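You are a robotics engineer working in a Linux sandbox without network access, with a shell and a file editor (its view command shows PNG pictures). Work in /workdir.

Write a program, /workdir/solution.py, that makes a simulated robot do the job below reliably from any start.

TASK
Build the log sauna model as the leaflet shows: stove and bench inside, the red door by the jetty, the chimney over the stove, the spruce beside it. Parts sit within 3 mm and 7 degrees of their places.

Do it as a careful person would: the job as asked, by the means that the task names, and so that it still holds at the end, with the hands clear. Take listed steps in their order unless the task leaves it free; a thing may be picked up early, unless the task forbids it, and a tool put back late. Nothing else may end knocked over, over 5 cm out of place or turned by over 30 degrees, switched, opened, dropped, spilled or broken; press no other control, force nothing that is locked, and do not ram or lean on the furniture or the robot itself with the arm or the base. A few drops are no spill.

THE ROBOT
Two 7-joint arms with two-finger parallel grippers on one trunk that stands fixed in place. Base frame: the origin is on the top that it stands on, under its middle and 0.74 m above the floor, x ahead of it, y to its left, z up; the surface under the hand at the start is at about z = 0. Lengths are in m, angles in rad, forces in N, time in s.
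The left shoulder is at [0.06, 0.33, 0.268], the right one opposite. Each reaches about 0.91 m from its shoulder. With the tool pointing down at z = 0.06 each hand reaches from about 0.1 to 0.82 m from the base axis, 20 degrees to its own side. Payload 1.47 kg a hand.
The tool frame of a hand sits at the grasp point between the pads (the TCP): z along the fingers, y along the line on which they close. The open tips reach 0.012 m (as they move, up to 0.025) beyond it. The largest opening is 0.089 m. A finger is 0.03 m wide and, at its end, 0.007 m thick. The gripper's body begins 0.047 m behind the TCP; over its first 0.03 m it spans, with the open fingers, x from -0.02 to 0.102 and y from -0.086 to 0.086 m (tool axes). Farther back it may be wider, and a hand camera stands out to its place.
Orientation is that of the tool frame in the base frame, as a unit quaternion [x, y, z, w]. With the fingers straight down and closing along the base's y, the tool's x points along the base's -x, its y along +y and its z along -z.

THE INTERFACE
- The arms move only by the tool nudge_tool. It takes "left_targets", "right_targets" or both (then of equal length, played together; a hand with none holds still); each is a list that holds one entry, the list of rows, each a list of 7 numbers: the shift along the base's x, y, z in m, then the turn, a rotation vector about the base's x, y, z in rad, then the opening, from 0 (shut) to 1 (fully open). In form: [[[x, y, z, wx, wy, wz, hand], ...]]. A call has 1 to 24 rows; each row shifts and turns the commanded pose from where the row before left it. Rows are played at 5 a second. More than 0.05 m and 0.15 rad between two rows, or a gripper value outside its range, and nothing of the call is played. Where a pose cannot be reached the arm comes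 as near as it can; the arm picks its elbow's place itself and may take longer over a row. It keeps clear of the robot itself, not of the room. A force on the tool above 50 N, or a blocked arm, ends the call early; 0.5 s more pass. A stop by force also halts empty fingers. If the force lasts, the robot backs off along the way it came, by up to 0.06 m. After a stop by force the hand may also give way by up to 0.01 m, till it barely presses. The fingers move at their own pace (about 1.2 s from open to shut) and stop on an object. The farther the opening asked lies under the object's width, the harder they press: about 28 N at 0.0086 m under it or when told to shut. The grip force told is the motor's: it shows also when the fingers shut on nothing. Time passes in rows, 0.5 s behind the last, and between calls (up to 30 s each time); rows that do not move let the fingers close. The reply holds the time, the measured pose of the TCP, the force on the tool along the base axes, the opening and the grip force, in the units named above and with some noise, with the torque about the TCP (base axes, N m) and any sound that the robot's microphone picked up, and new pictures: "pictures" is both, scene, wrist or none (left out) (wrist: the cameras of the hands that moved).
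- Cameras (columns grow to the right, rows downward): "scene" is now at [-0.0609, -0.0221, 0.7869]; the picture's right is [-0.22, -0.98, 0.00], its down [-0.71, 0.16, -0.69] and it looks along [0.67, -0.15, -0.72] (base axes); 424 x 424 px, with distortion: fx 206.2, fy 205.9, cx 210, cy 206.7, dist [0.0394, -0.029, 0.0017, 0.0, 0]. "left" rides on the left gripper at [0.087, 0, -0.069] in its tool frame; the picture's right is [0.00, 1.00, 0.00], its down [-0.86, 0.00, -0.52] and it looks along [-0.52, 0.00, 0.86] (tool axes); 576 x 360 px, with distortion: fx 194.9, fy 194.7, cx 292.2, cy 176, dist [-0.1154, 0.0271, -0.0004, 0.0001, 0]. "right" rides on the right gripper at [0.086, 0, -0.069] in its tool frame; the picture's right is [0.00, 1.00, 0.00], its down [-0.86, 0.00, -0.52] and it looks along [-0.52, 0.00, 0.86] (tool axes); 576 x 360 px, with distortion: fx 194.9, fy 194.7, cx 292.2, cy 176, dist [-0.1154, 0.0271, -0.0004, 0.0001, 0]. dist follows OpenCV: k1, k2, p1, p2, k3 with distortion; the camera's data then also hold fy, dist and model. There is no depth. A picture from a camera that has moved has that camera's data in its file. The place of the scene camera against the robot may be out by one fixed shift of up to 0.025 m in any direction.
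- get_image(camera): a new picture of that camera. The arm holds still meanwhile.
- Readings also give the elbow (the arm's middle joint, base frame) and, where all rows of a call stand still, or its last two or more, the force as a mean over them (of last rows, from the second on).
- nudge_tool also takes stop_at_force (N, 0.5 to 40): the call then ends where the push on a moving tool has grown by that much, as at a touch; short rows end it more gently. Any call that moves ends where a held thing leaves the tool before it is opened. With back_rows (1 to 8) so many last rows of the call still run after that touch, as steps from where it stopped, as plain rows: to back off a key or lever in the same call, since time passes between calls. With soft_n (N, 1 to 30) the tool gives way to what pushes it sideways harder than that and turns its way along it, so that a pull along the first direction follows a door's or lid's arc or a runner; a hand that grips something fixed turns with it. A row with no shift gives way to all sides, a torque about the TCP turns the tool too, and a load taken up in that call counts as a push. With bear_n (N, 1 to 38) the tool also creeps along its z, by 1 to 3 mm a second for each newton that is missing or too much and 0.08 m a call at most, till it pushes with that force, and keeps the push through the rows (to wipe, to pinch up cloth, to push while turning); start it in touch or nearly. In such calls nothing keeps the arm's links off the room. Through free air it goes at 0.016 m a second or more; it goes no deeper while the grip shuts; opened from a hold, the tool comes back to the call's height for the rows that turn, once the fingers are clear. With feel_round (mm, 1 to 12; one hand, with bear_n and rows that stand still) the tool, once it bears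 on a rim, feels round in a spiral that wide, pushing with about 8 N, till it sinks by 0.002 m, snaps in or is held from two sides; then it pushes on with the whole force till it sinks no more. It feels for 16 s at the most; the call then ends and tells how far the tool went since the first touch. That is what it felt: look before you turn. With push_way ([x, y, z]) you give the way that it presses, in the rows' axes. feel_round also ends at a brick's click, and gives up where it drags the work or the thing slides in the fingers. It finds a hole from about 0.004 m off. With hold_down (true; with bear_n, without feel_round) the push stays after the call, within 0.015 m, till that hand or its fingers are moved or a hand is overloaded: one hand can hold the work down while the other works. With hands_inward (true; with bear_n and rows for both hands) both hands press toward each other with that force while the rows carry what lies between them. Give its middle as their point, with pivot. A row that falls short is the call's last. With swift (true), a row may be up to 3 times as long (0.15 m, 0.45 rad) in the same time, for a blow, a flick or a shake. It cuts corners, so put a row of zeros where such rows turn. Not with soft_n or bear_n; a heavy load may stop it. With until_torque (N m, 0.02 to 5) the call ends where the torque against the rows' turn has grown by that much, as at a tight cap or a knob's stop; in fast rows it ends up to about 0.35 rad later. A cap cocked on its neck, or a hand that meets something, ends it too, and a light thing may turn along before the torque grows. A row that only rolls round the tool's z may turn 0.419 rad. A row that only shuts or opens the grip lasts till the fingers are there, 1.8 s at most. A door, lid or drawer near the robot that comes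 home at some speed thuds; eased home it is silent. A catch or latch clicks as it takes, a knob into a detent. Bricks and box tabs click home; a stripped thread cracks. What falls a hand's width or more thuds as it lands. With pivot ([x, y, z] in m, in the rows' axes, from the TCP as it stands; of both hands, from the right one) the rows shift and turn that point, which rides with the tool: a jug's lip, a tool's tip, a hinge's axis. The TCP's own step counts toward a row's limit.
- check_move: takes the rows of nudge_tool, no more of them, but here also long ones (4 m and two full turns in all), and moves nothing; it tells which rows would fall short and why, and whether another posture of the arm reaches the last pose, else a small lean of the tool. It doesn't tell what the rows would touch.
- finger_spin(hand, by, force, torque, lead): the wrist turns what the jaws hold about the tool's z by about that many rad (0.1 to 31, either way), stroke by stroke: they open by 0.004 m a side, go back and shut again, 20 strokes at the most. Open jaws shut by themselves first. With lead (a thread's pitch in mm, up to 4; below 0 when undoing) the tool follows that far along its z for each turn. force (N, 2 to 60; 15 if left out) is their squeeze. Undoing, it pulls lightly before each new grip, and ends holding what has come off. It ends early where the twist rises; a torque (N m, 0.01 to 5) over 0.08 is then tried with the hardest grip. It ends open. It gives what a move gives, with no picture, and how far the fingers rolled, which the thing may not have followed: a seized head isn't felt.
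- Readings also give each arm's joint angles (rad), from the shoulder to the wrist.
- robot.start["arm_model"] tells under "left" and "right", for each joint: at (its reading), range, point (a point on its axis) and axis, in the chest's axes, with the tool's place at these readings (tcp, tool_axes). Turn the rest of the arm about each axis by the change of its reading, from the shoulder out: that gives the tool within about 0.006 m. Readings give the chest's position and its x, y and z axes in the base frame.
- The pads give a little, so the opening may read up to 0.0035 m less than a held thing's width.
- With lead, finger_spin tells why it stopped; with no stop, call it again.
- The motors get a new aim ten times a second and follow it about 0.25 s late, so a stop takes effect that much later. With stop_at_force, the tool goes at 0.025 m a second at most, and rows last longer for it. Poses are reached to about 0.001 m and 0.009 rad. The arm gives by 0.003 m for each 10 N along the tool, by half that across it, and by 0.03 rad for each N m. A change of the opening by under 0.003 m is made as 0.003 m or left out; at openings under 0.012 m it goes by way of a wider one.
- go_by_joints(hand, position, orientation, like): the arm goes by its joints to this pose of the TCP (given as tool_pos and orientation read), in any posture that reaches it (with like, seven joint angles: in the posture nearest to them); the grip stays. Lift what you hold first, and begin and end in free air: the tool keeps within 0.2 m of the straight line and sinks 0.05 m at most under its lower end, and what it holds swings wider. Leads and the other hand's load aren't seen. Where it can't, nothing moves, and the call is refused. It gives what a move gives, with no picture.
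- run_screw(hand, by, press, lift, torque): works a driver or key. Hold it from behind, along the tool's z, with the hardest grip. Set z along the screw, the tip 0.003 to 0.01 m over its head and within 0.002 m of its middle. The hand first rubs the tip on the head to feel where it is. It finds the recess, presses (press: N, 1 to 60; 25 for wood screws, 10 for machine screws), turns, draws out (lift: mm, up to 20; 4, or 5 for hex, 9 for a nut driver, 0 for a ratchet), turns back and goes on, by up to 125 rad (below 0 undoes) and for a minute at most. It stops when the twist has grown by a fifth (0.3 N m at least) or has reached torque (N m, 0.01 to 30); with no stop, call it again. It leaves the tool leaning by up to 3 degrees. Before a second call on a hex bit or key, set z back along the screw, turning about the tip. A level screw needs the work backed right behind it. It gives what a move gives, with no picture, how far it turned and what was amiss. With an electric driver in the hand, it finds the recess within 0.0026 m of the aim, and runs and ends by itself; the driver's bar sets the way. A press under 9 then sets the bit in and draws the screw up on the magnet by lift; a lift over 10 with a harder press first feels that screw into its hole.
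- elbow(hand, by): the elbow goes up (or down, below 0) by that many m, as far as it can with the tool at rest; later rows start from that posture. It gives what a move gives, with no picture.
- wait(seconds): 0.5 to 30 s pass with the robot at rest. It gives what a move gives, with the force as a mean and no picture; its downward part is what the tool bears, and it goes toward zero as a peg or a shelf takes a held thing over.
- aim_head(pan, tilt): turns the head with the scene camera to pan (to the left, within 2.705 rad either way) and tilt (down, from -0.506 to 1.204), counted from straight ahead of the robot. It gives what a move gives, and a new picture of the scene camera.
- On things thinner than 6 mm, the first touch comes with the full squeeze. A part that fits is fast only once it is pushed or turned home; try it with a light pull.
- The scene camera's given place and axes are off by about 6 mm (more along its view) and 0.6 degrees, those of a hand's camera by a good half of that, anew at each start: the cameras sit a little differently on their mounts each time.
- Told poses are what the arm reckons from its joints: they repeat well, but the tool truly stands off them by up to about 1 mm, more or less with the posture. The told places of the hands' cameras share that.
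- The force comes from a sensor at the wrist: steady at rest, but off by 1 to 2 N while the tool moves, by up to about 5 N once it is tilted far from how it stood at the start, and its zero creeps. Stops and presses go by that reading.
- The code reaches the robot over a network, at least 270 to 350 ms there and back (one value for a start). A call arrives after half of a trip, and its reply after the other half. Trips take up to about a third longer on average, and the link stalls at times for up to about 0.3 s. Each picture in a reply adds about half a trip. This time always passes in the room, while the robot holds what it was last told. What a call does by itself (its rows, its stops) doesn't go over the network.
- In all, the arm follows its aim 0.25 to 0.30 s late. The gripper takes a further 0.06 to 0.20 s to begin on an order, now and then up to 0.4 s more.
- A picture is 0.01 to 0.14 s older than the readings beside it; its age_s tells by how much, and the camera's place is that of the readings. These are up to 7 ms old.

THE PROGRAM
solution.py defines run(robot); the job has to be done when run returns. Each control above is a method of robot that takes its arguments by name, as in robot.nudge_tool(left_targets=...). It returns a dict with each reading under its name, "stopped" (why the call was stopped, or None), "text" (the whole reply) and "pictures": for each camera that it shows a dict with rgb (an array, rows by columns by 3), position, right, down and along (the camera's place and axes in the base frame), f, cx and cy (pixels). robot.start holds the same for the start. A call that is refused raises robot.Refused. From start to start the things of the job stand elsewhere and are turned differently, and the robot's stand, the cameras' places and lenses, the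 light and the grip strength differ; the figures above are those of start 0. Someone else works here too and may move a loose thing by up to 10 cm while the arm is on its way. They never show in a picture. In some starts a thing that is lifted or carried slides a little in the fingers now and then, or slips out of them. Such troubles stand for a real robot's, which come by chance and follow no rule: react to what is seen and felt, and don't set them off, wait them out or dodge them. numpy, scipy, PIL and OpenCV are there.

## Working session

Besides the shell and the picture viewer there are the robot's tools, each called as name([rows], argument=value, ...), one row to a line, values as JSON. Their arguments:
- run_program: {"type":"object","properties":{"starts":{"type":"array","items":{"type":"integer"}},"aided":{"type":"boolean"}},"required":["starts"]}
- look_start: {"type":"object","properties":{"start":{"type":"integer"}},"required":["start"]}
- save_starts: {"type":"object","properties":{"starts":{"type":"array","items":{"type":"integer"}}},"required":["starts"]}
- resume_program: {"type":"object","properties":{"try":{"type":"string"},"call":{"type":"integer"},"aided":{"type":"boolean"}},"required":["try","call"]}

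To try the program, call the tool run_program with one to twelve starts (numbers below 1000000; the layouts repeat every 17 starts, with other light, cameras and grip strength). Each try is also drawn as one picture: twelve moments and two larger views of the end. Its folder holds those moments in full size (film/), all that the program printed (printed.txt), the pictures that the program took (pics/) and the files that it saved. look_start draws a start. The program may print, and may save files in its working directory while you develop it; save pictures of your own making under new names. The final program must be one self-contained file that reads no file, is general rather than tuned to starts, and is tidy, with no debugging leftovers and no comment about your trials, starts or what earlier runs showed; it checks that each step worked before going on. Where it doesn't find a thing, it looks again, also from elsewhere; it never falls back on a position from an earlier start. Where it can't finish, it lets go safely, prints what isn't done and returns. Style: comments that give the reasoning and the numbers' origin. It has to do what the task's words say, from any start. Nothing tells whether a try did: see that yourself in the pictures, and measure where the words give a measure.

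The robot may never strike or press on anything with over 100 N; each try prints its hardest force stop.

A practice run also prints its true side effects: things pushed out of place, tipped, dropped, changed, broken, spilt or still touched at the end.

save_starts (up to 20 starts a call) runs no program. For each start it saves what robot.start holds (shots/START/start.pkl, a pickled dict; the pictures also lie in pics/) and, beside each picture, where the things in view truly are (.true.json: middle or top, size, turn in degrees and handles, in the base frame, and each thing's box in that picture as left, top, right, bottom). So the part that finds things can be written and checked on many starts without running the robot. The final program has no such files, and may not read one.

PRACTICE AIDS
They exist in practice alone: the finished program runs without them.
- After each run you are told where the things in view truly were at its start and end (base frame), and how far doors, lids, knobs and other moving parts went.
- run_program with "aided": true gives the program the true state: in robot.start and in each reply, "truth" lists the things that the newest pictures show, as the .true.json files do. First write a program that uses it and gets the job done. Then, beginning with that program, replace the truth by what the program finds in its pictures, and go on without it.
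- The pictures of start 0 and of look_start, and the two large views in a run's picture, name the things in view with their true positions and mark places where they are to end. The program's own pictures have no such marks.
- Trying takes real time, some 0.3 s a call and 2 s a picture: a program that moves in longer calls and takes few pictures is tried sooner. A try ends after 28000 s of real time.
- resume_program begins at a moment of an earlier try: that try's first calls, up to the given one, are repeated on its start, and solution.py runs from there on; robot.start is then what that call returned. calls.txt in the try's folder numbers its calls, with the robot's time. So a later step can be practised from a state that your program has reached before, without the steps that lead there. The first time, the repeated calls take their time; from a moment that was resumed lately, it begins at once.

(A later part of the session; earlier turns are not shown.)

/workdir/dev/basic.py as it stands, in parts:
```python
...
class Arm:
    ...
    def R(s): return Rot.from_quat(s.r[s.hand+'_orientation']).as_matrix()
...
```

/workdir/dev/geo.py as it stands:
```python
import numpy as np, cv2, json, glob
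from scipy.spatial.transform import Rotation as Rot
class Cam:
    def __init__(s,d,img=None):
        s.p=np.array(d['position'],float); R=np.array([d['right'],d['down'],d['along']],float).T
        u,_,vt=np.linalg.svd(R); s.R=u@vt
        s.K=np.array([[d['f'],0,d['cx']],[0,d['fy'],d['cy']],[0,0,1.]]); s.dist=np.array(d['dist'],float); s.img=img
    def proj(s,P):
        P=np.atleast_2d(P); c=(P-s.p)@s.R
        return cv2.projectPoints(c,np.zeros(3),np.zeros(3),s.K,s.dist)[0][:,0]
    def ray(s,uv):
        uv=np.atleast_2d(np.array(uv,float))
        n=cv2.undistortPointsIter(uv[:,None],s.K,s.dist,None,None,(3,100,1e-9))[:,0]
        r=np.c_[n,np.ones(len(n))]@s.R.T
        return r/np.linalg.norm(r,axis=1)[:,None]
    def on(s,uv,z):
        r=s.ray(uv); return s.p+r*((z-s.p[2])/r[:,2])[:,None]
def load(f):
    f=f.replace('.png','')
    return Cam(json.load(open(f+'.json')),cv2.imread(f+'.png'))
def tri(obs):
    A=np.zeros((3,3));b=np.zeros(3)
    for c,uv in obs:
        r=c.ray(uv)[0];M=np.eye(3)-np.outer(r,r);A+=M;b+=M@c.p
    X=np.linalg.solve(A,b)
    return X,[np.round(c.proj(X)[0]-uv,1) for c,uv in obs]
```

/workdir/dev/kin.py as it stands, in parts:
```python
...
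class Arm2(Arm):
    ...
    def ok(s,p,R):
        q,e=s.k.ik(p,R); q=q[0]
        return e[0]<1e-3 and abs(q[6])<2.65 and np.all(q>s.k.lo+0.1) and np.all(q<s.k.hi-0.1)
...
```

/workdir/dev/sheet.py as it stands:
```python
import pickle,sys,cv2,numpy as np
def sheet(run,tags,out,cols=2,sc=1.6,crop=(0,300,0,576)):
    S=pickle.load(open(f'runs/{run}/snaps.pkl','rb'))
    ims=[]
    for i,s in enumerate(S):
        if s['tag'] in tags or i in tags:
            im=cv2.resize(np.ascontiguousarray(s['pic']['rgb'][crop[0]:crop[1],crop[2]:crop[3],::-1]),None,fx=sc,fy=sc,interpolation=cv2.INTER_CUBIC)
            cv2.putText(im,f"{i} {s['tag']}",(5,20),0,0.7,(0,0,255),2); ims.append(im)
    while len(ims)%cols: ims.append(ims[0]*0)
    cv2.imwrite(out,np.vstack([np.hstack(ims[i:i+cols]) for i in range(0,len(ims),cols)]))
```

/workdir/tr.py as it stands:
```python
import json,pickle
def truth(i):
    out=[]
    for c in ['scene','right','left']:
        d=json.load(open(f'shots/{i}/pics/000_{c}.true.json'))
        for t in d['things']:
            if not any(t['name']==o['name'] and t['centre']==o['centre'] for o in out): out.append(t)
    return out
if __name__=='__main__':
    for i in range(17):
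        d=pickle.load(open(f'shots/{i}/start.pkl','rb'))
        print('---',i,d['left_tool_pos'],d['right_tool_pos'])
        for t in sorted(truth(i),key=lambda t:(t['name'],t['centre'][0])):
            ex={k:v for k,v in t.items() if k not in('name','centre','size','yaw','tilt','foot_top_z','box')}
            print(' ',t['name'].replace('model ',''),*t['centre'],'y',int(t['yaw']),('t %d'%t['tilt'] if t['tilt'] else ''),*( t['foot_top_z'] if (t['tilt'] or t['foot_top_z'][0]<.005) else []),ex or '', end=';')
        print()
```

View /workdir/v/b.png

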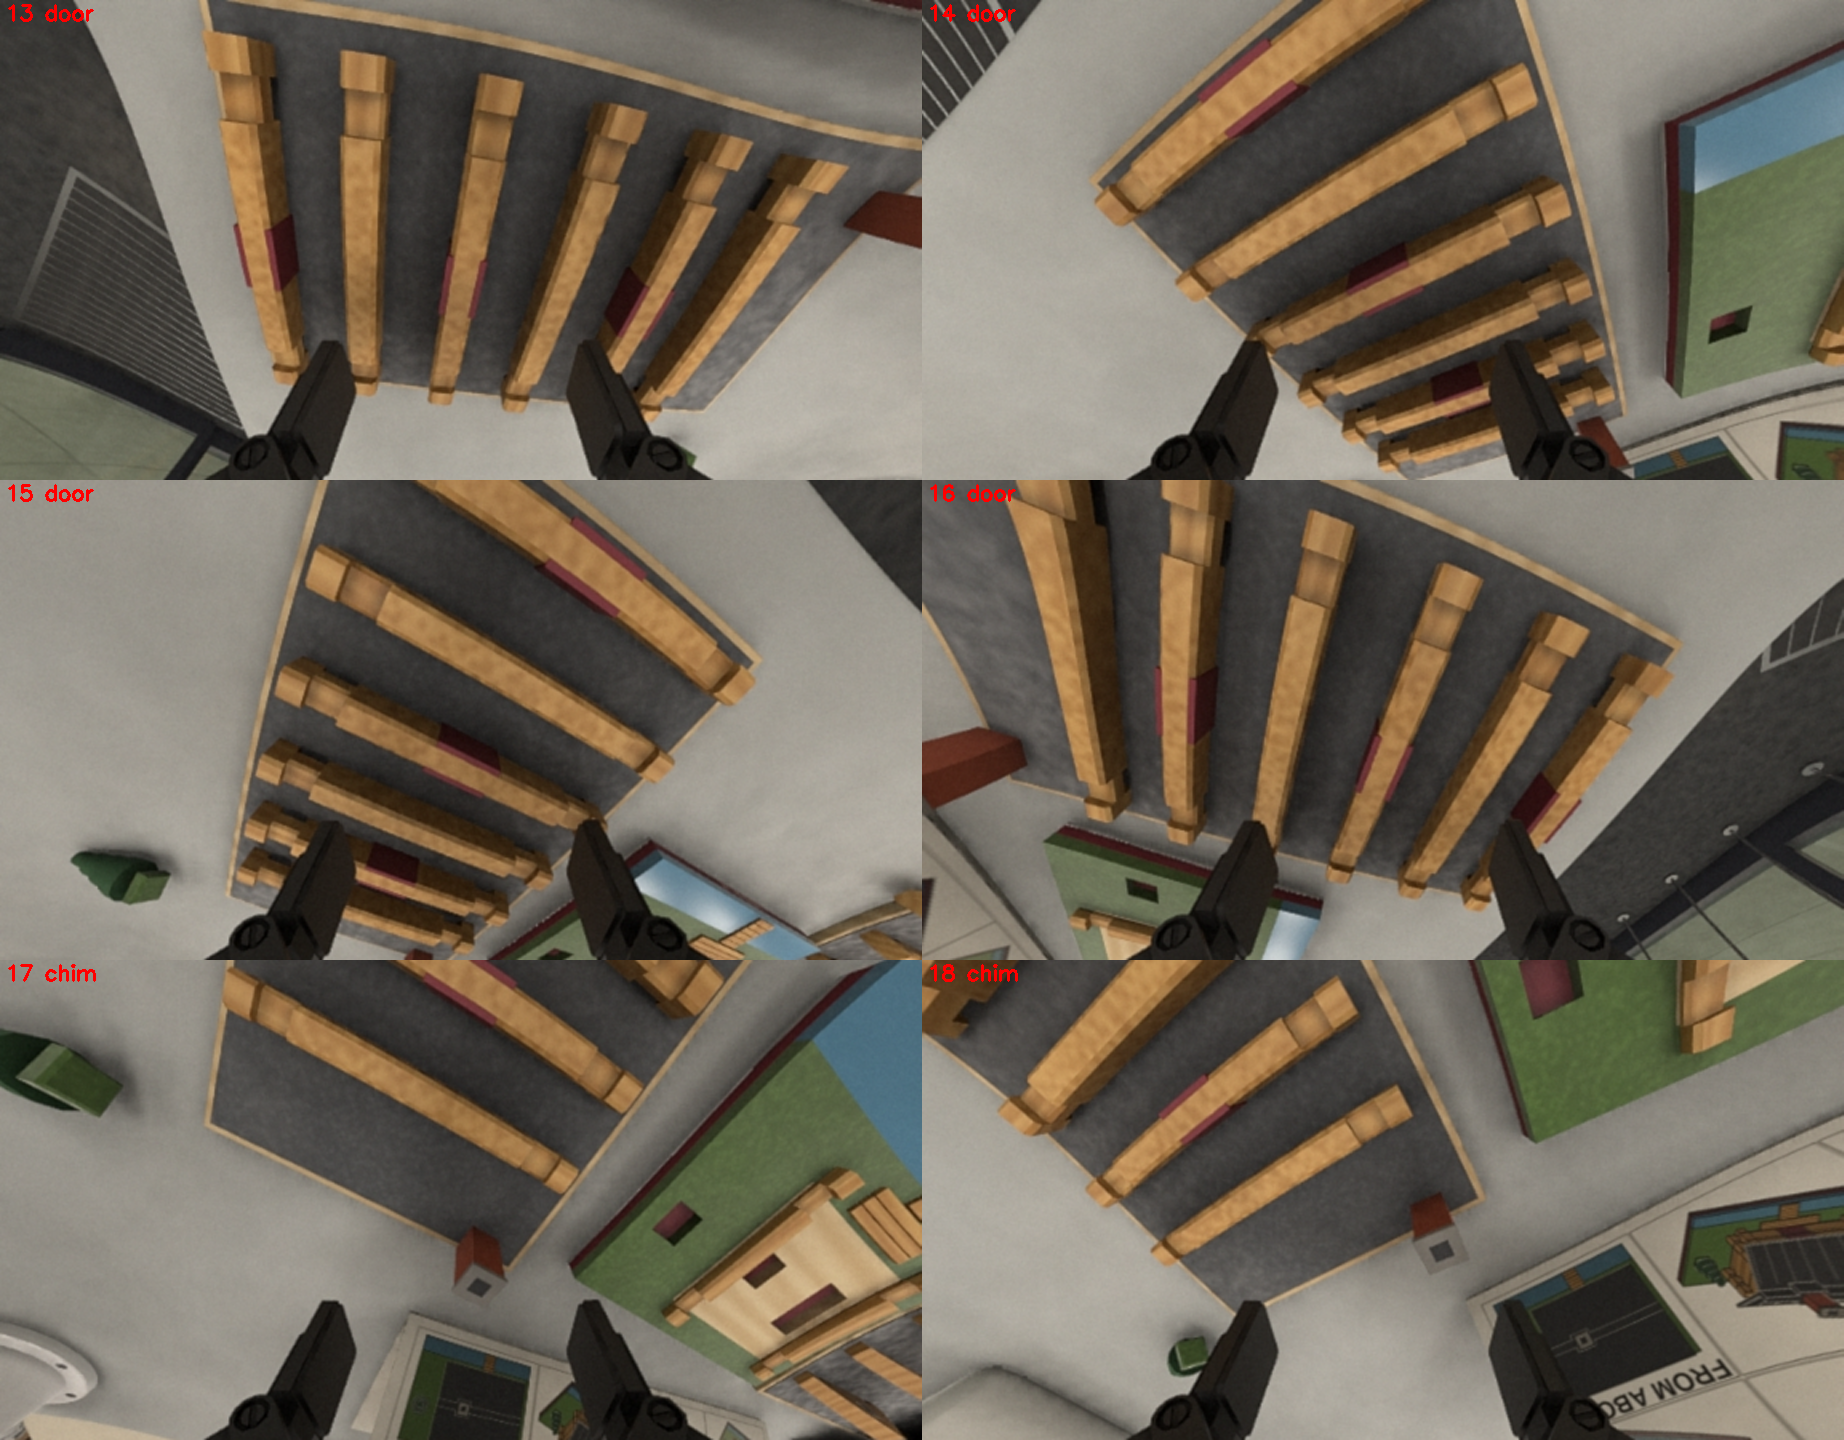

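View /workdir/v/c.png

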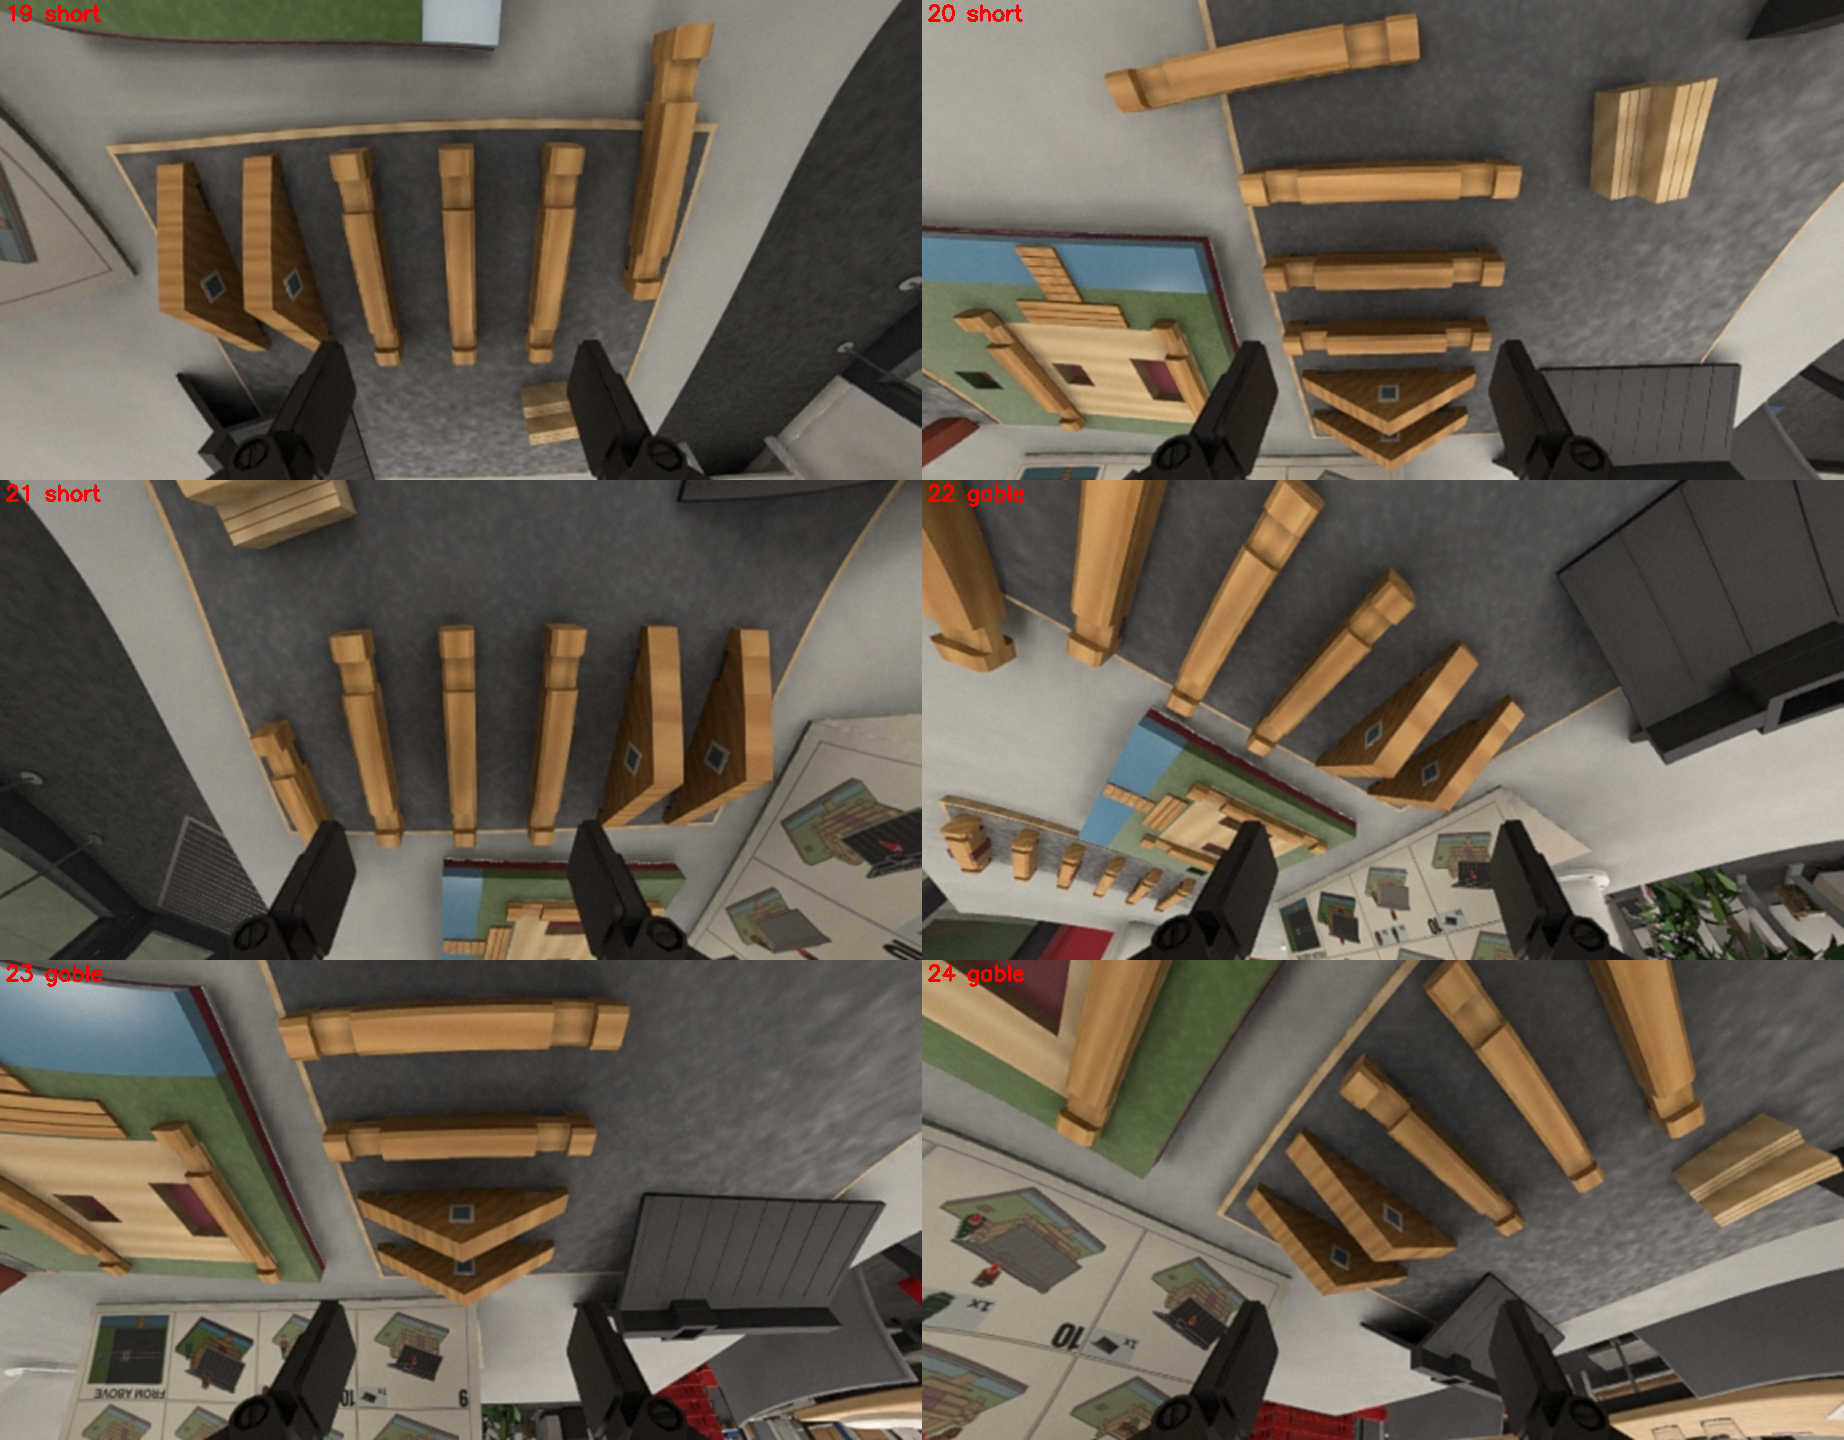

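```bash
cd /workdir
cat > dev/ba.py <<'E'
import sys; sys.path.insert(0,'/workdir/dev')
from geo import *
import pickle
from scipy.optimize import least_squares
np.set_printoptions(precision=4,suppress=True,linewidth=160)
S=pickle.load(open('/workdir/runs/005_start0/snaps.pkl','rb'))
print(S[0]['r2'].keys())
for i,s in enumerate(S[:36]):
    c=Cam(s['pic']); r=s['r']; R=Rot.from_quat(r['right_orientation']).as_matrix()
    print(i,s['tag'],(c.p-r['right_tool_pos'])@R*1000,Rot.from_matrix(R.T@c.R).as_rotvec(), (c.p-r['right_tool_pos']-R@[0.087,0,-0.069])*1000)
E
python3 dev/ba.py
```

```text
dict_keys(['stopped', 'taken', 'truth'])
0 plinth [ 85.3428  -0.6672 -68.4519] [-0.4253 -0.428   1.5277] [ 0.2419 -1.7694 -0.5503]
1 plinth [ 85.0981  -0.7896 -68.384 ] [-0.4258 -0.4255  1.5246] [-0.7843 -1.9021 -0.622 ]
2 plinth [ 85.0652   0.0968 -68.4   ] [-0.4274 -0.4239  1.5262] [-1.3016 -1.4349 -0.6   ]
3 plinth [ 85.8317   1.4431 -68.3285] [-0.4273 -0.4272  1.5279] [-1.1611 -1.4477 -0.6739]
4 plinth [ 87.5888   1.2987 -68.6836] [-0.4261 -0.4235  1.5265] [-0.5079 -1.3324 -0.3167]
5 plinth [ 88.0008  -0.2457 -68.7992] [-0.4262 -0.4248  1.5245] [ 0.2491 -1.0001 -0.2001]
6 plinth [ 87.8985  -0.7278 -68.841 ] [-0.4241 -0.4243  1.5265] [ 0.1792 -1.1419 -0.162 ]
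7 plinthc [ 87.7907   0.5546 -68.7819] [-0.4259 -0.4254  1.5272] [-0.5566 -0.7906 -0.2133]
8 plinthc [ 85.9813   1.7539 -68.6143] [-0.4248 -0.4265  1.5281] [-1.0104 -1.7607 -0.3761]
9 plinthc [ 85.0946   0.0254 -68.7599] [-0.4246 -0.4275  1.5299] [ 0.0274 -1.9047 -0.2456]
10 sill [ 85.2028  -0.0233 -68.8205] [-0.4266 -0.4262  1.5283] [-0.0256 -1.7974 -0.177 ]
11 sill [ 86.3   1.7 -68.4] [-0.4268 -0.4249  1.5287] [-0.7 -1.7 -0.6]
12 sill [ 87.9971   0.2029 -68.576 ] [-0.4269 -0.4243  1.5268] [-0.2023 -0.9977 -0.4229]
13 door [ 87.6377   0.5987 -68.9017] [-0.4259 -0.4263  1.5274] [-0.4806 -0.7308 -0.0989]
14 door [ 86.9349   1.6165 -68.0636] [-0.4265 -0.426   1.529 ] [-0.8606 -1.3663 -0.9416]
15 door [ 85.4198   1.3578 -68.6515] [-0.4268 -0.4269  1.5304] [-0.6849 -1.966  -0.3577]
16 door [ 84.9147  -0.2495 -69.0426] [-0.4257 -0.4262  1.5297] [ 0.4769 -2.0453  0.0429]
17 chim [ 85.6936   0.838  -69.1   ] [-0.4264 -0.4252  1.5266] [-0.7146 -1.3778  0.1   ]
18 chim [ 87.2275   1.3566 -68.7478] [-0.4264 -0.4246  1.5253] [-0.479  -1.2889 -0.255 ]
19 short [ 85.1965  -0.2696 -68.7626] [-0.4284 -0.4268  1.5281] [-0.2631 -1.8036 -0.244 ]
20 short [ 86.0975   1.0552 -68.5131] [-0.4274 -0.4262  1.5241] [-0.9117 -1.0517 -0.4773]
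21 short [ 88.0909   0.1789 -68.3275] [-0.4281 -0.4254  1.5255] [-0.1795 -1.0935 -0.6681]
22 gable [ 87.1747   0.8111 -70.0985] [-0.4257 -0.4223  1.5277] [-0.2246 -0.9277  0.992 ]
23 gable [ 86.3192   1.3907 -68.265 ] [-0.4276 -0.427   1.53  ] [-0.8675 -1.3895 -0.5046]
24 gable [ 85.2804   1.0595 -67.9458] [-0.4277 -0.4266  1.5289] [-0.6274 -2.1311 -0.5054]
25 bench [ 86.0883  -0.3013 -68.7658] [-0.4268 -0.4266  1.5264] [-0.4566 -0.8458 -0.2303]
26 bench [ 85.8801   0.9185 -68.4492] [-0.428  -0.425   1.5248] [-0.7362 -1.2468 -0.5521]
27 bench [ 87.0472   0.8988 -68.4244] [-0.4274 -0.4261  1.5251] [-0.5421 -0.7175 -0.5768]
28 bench [ 87.5706  -0.1372 -68.5339] [-0.4253 -0.4258  1.5264] [ 0.0386 -0.585  -0.4667]
29 bench [ 87.7341  -1.2029 -68.4524] [-0.4265 -0.4235  1.5256] [-0.0336 -1.4099 -0.5449]
30 roof [ 87.1834  -1.2452 -69.0598] [-0.4246 -0.427   1.5272] [ 0.4599 -1.1719  0.0542]
31 roof [ 87.5015   0.4048 -68.5251] [-0.4256 -0.4255  1.527 ] [-0.4    -0.5031 -0.4773]
32 roof [ 87.2916   1.2791 -68.6387] [-0.4266 -0.4247  1.5295] [-0.6962 -1.1103 -0.3665]
33 roof [ 86.1787   1.4279 -68.7558] [-0.4279 -0.4264  1.5297] [-0.8231 -1.4263 -0.2474]
34 roof [ 85.5535   0.8136 -68.9468] [-0.4262 -0.4257  1.5287] [-0.4536 -1.5963 -0.0547]
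35 roof [ 85.2069  -0.0191 -68.4508] [-0.4248 -0.4278  1.5297] [-0.319  -1.7668 -0.5418]
```

```bash
cd /workdir; cat > dev/ba.py <<'E'
import sys; sys.path.insert(0,'/workdir/dev')
from geo import *
import pickle
from scipy.optimize import least_squares
np.set_printoptions(precision=4,suppress=True,linewidth=160)
S=pickle.load(open('/workdir/runs/005_start0/snaps.pkl','rb'))
def Rz(a): return Rot.from_rotvec([0,0,a]).as_matrix()
C=[Cam(s['pic'],s['pic']['rgb'][...,::-1].copy()) for s in S]
def ortho(c,cen,yaw,z,w,h,res):
    xs=(np.arange(w)-w/2+.5)*res; ys=-(np.arange(h)-h/2+.5)*res
    X,Y=np.meshgrid(xs,ys); P=np.stack([X,Y,X*0],-1).reshape(-1,3)@Rz(yaw).T+[cen[0],cen[1],z]
    q=(P-c.p)@c.R; n=q[:,:2]/q[:,2:]; r2=(n**2).sum(1); k=c.dist
    x,y=n.T; f=1+k[0]*r2+k[1]*r2**2
    u=(x*f+2*k[2]*x*y+k[3]*(r2+2*x*x))*c.K[0,0]+c.K[0,2]; v=(y*f+k[2]*(r2+2*y*y)+2*k[3]*x*y)*c.K[1,1]+c.K[1,2]
    u[q[:,2]<=0]=-1
    return cv2.remap(c.img,u.reshape(h,w).astype('f4'),v.reshape(h,w).astype('f4'),cv2.INTER_CUBIC)
E
python3 - <<'E'
exec(open('dev/ba.py').read())
# feature tracks: match in rectified images of the plinth top / tray top, then adjust hand-eye
sift=cv2.SIFT_create(contrastThreshold=0.004)
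res=0.0007;W=H=700
feats=[]
for i,c in enumerate(C[:36]):
    t=c.on([292,120],0.015)[0]
    im=ortho(c,t,0,0.015,W,H,res)
    m=np.zeros((360,576),np.uint8); m[5:205,60:516]=255
    c2=Cam(S[i]['pic'],m); mm=cv2.erode(ortho(c2,t,0,0.015,W,H,res),np.ones((9,9)))
    kp,de=sift.detectAndCompute(cv2.cvtColor(im,cv2.COLOR_BGR2GRAY),(mm>200).astype('u1'))
    xy=np.array([k.pt for k in kp]); P=np.c_[(xy[:,0]-W/2+.5)*res+t[0],-(xy[:,1]-H/2+.5)*res+t[1],np.full(len(xy),0.015)]
    feats.append((P,c.proj(P),de,np.array([k.size for k in kp])))
M=[]
bf=cv2.BFMatcher()
for i in range(36):
  for j in range(i):
    a,b=feats[i],feats[j]
    D=np.linalg.norm(a[0][:,None]-b[0][None],axis=2)<0.02
    if D.sum()==0: continue
    for m in bf.knnMatch(a[2],b[2],2,D.astype('u1')):
        if len(m)==2 and m[0].distance<0.7*m[1].distance and m[0].distance<220 and a[3][m[0].queryIdx]<8: M.append((i,j,*a[1][m[0].queryIdx],*b[1][m[0].trainIdx]))
M=np.array(M); print(len(M)); np.save('dev/M.npy',M)
I,J=M[:,0].astype(int),M[:,1].astype(int)
c=C[0]; ra=c.ray(M[:,2:4])@c.R; rb=c.ray(M[:,4:6])@c.R
TR=np.array([Rot.from_quat(s['r']['right_orientation']).as_matrix() for s in S]); TP=np.array([s['r']['right_tool_pos'] for s in S])
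CR=np.array([c.R for c in C]); CP=np.array([c.p for c in C])
def pts(P,R):
    a=np.einsum('nij,nj->ni',R[I],ra); b=np.einsum('nij,nj->ni',R[J],rb); d=P[J]-P[I]
    n=np.cross(a,b); nn=np.linalg.norm(n,axis=1)
    ta=(np.cross(d,b)*n).sum(1)/nn**2; tb=(np.cross(d,a)*n).sum(1)/nn**2
    return (d*n).sum(1)/nn/(np.abs(ta)+np.abs(tb)+1e-3)*2*195, (P[I]+a*ta[:,None]+P[J]+b*tb[:,None])/2
for name in ['cam','tool']:
    P0=CP if name=='cam' else TP+TR@np.array([0.087,0,-0.069])
    def pose(x): return P0+TR@x[:3]*1e-3, CR@Rot.from_rotvec(x[3:]*1e-3).as_matrix()
    r=least_squares(lambda x:pts(*pose(x))[0],np.zeros(6),loss='cauchy',f_scale=0.5)
    e,X=pts(*pose(r.x)); ok=np.abs(e)<1.5
    print(name,r.x,r.cost,np.median(np.abs(e)),ok.mean())
    h,b=np.histogram(X[ok,2]*1000,np.arange(-5,35)); print(dict(zip(b.tolist(),h.tolist())))
E
```

```text
7438
cam [ 6.6707  3.1586 -5.3425 -7.1214 -0.9764  2.9553] 2471.6696144781854 1.3567267580626647 0.5165367034148964
{-5: 9, -4: 16, -3: 17, -2: 16, -1: 14, 0: 20, 1: 15, 2: 24, 3: 17, 4: 25, 5: 25, 6: 96, 7: 155, 8: 153, 9: 76, 10: 69, 11: 33, 12: 44, 13: 41, 14: 53, 15: 53, 16: 64, 17: 81, 18: 173, 19: 450, 20: 337, 21: 213, 22: 316, 23: 125, 24: 95, 25: 84, 26: 130, 27: 263, 28: 78, 29: 40, 30: 45, 31: 22, 32: 34, 33: 13}
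tool [ 6.2484  3.4284 -4.9421 -7.502  -2.3467  2.6941] 2502.381345160942 1.4088545479926897 0.5127722506050013
{-5: 14, -4: 13, -3: 10, -2: 11, -1: 17, 0: 21, 1: 27, 2: 24, 3: 24, 4: 22, 5: 45, 6: 83, 7: 151, 8: 134, 9: 82, 10: 64, 11: 39, 12: 43, 13: 58, 14: 47, 15: 53, 16: 76, 17: 100, 18: 189, 19: 442, 20: 294, 21: 237, 22: 276, 23: 121, 24: 108, 25: 83, 26: 155, 27: 193, 28: 93, 29: 52, 30: 37, 31: 23, 32: 26, 33: 21}
```

```bash
cd /workdir; python3 - <<'E'
exec(open('dev/ba.py').read())
ims=[]
for i in (0,3,5,8):
    res=0.0003;W,H=840,680
    im=ortho(C[i],[0.486,-0.16],np.radians(87),0.02,W,H,res)
    for x in range(-120,121,20):
        u=int(round(x*1e-3/res+W/2-.5)); cv2.line(im,(u,0),(u,12),(255,255,255),1); cv2.putText(im,str(x),(u-12,25),0,0.4,(255,0,255),1)
        for y in range(-100,101,20):
            v=int(round(-y*1e-3/res+H/2-.5)); cv2.circle(im,(u,v),1,(255,0,255),-1); cv2.putText(im,str(y),(0,v+4),0,0.4,(255,0,255),1)
    ims.append(im)
cv2.imwrite('v/a.png',np.vstack([np.hstack(ims[:2]),np.hstack(ims[2:])]))
E
```

```text
(no output)
```

View /workdir/v/a.png

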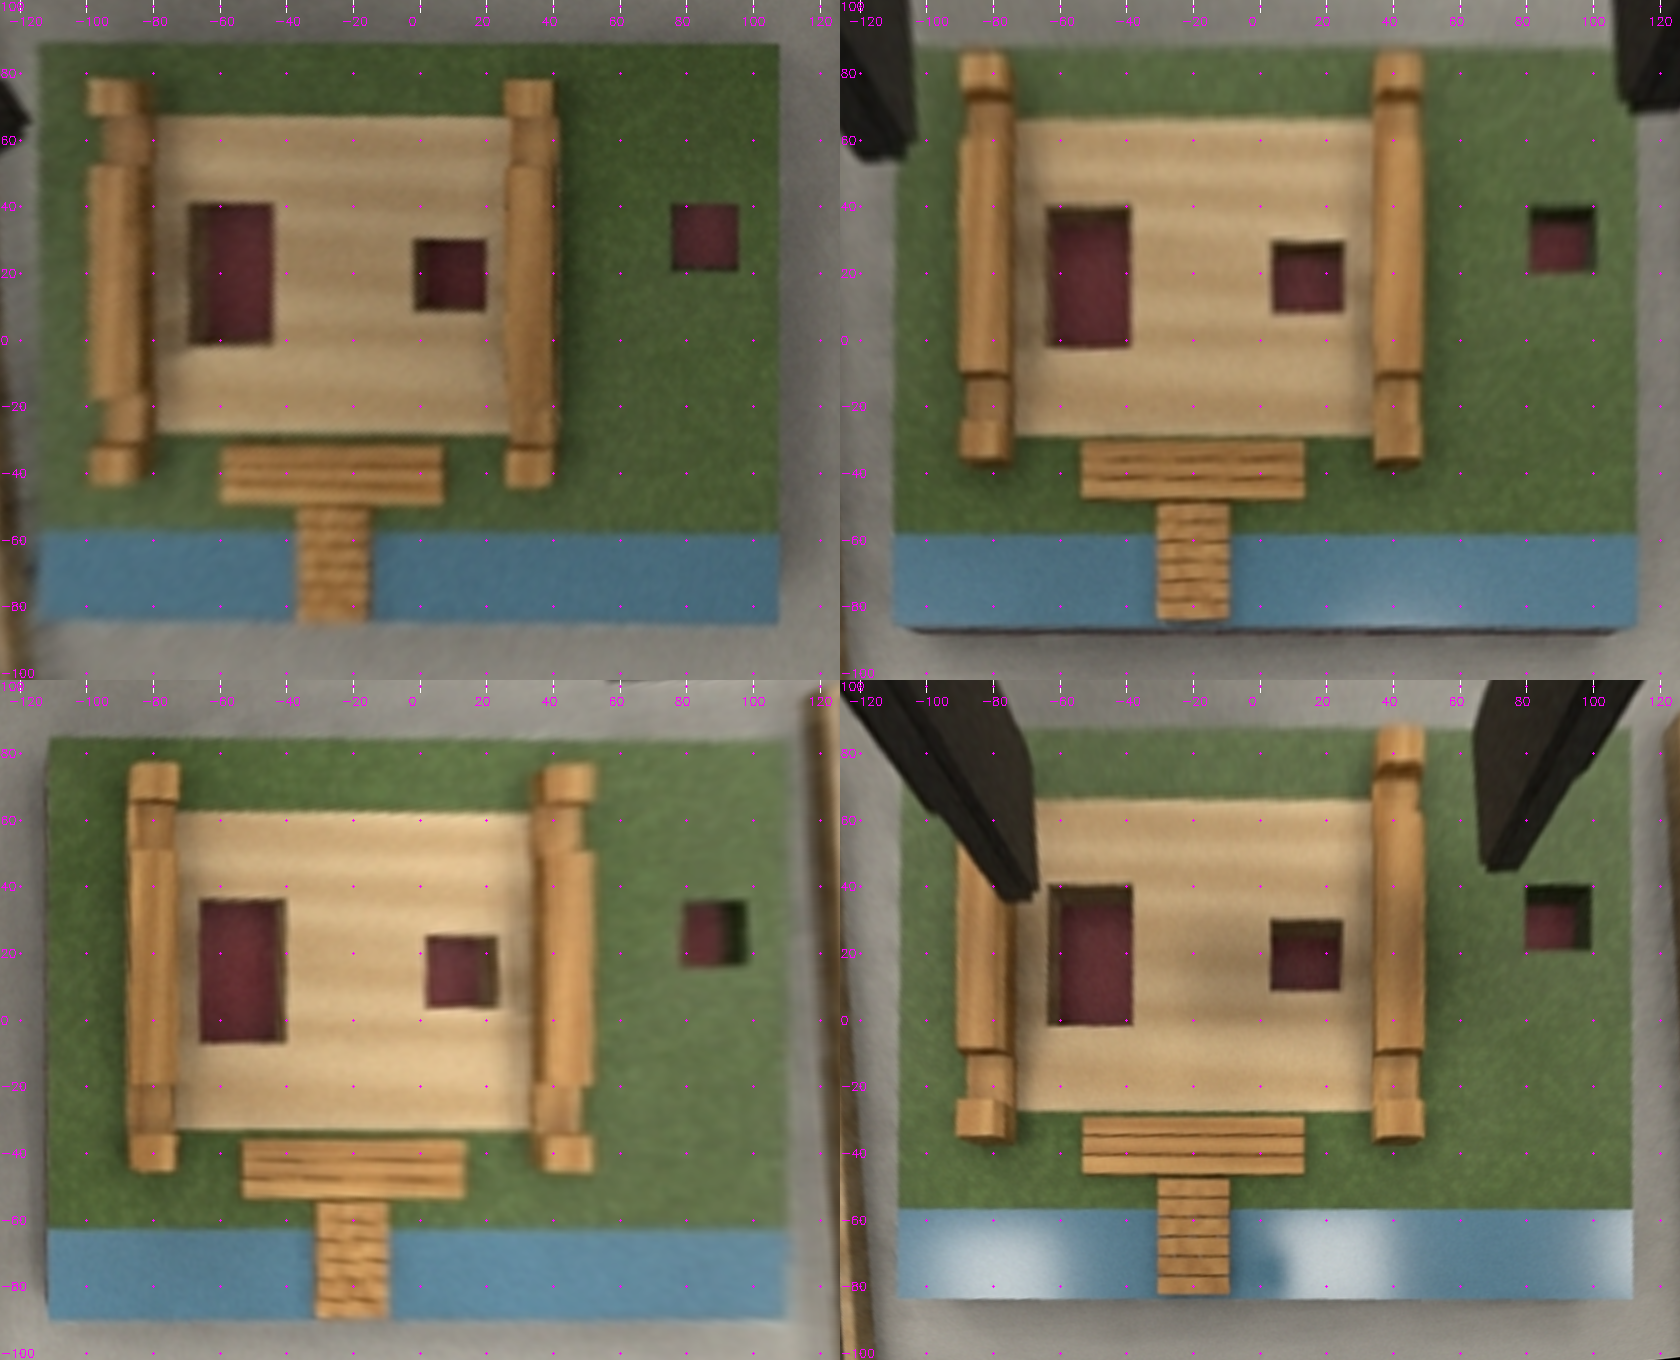

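```bash
cd /workdir; python3 - <<'E'
exec(open('dev/ba.py').read())
BL=np.array([0.3404,-0.3836,0]);BR=np.array([0.3002,0.0339,0]);TL=np.array([0.192,-0.396,0.2616])
def rect(c,u0,u1,v0,v1,res=0.00025):
    ex=(BR-BL)/np.linalg.norm(BR-BL); ey=(TL-BL); ey-=ex*(ey@ex); ey/=np.linalg.norm(ey)
    U,V=np.meshgrid(np.arange(u0,u1,res),np.arange(v1,v0,-res))
    uv=c.proj(BL+U.reshape(-1,1)*ex+V.reshape(-1,1)*ey).astype('f4')
    im=cv2.remap(c.img,uv[:,0].reshape(U.shape),uv[:,1].reshape(U.shape),cv2.INTER_CUBIC)
    return np.clip(im*1.5,0,255).astype('u1')
a=rect(C[40],0.0,0.42,0.175,0.28); b=rect(C[36],0.0,0.42,0.175,0.28); c=rect(C[39],0.0,0.42,0.09,0.195);d=rect(C[37],0.0,0.42,0.0,0.105)
cv2.imwrite('v/a.png',np.vstack([a,b,c,d]))
E
```

```text
(no output)
```

View /workdir/v/a.png

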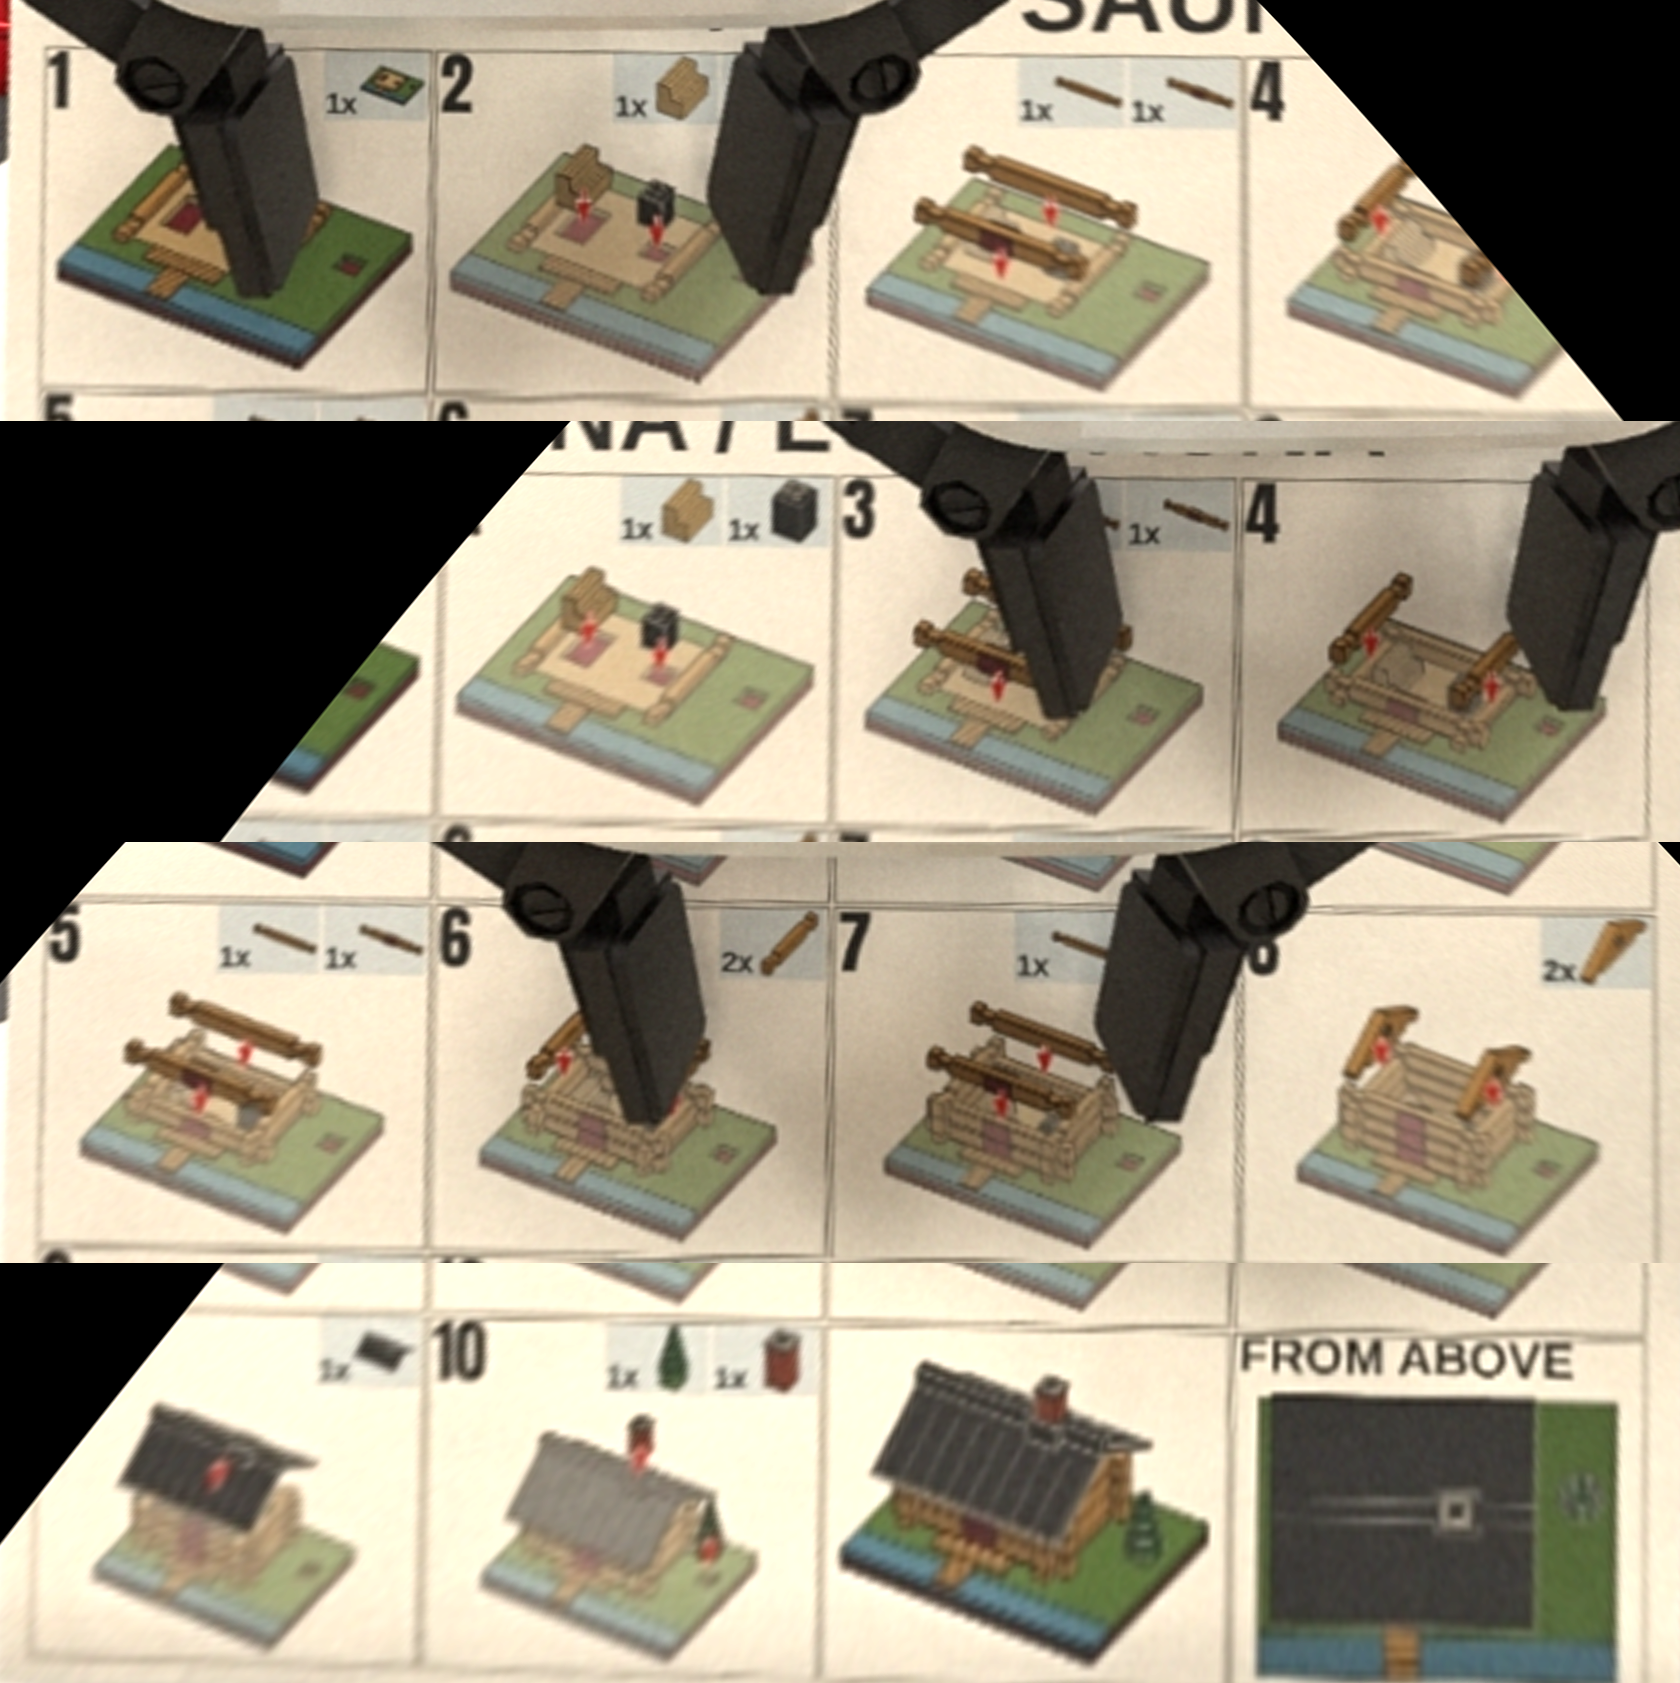

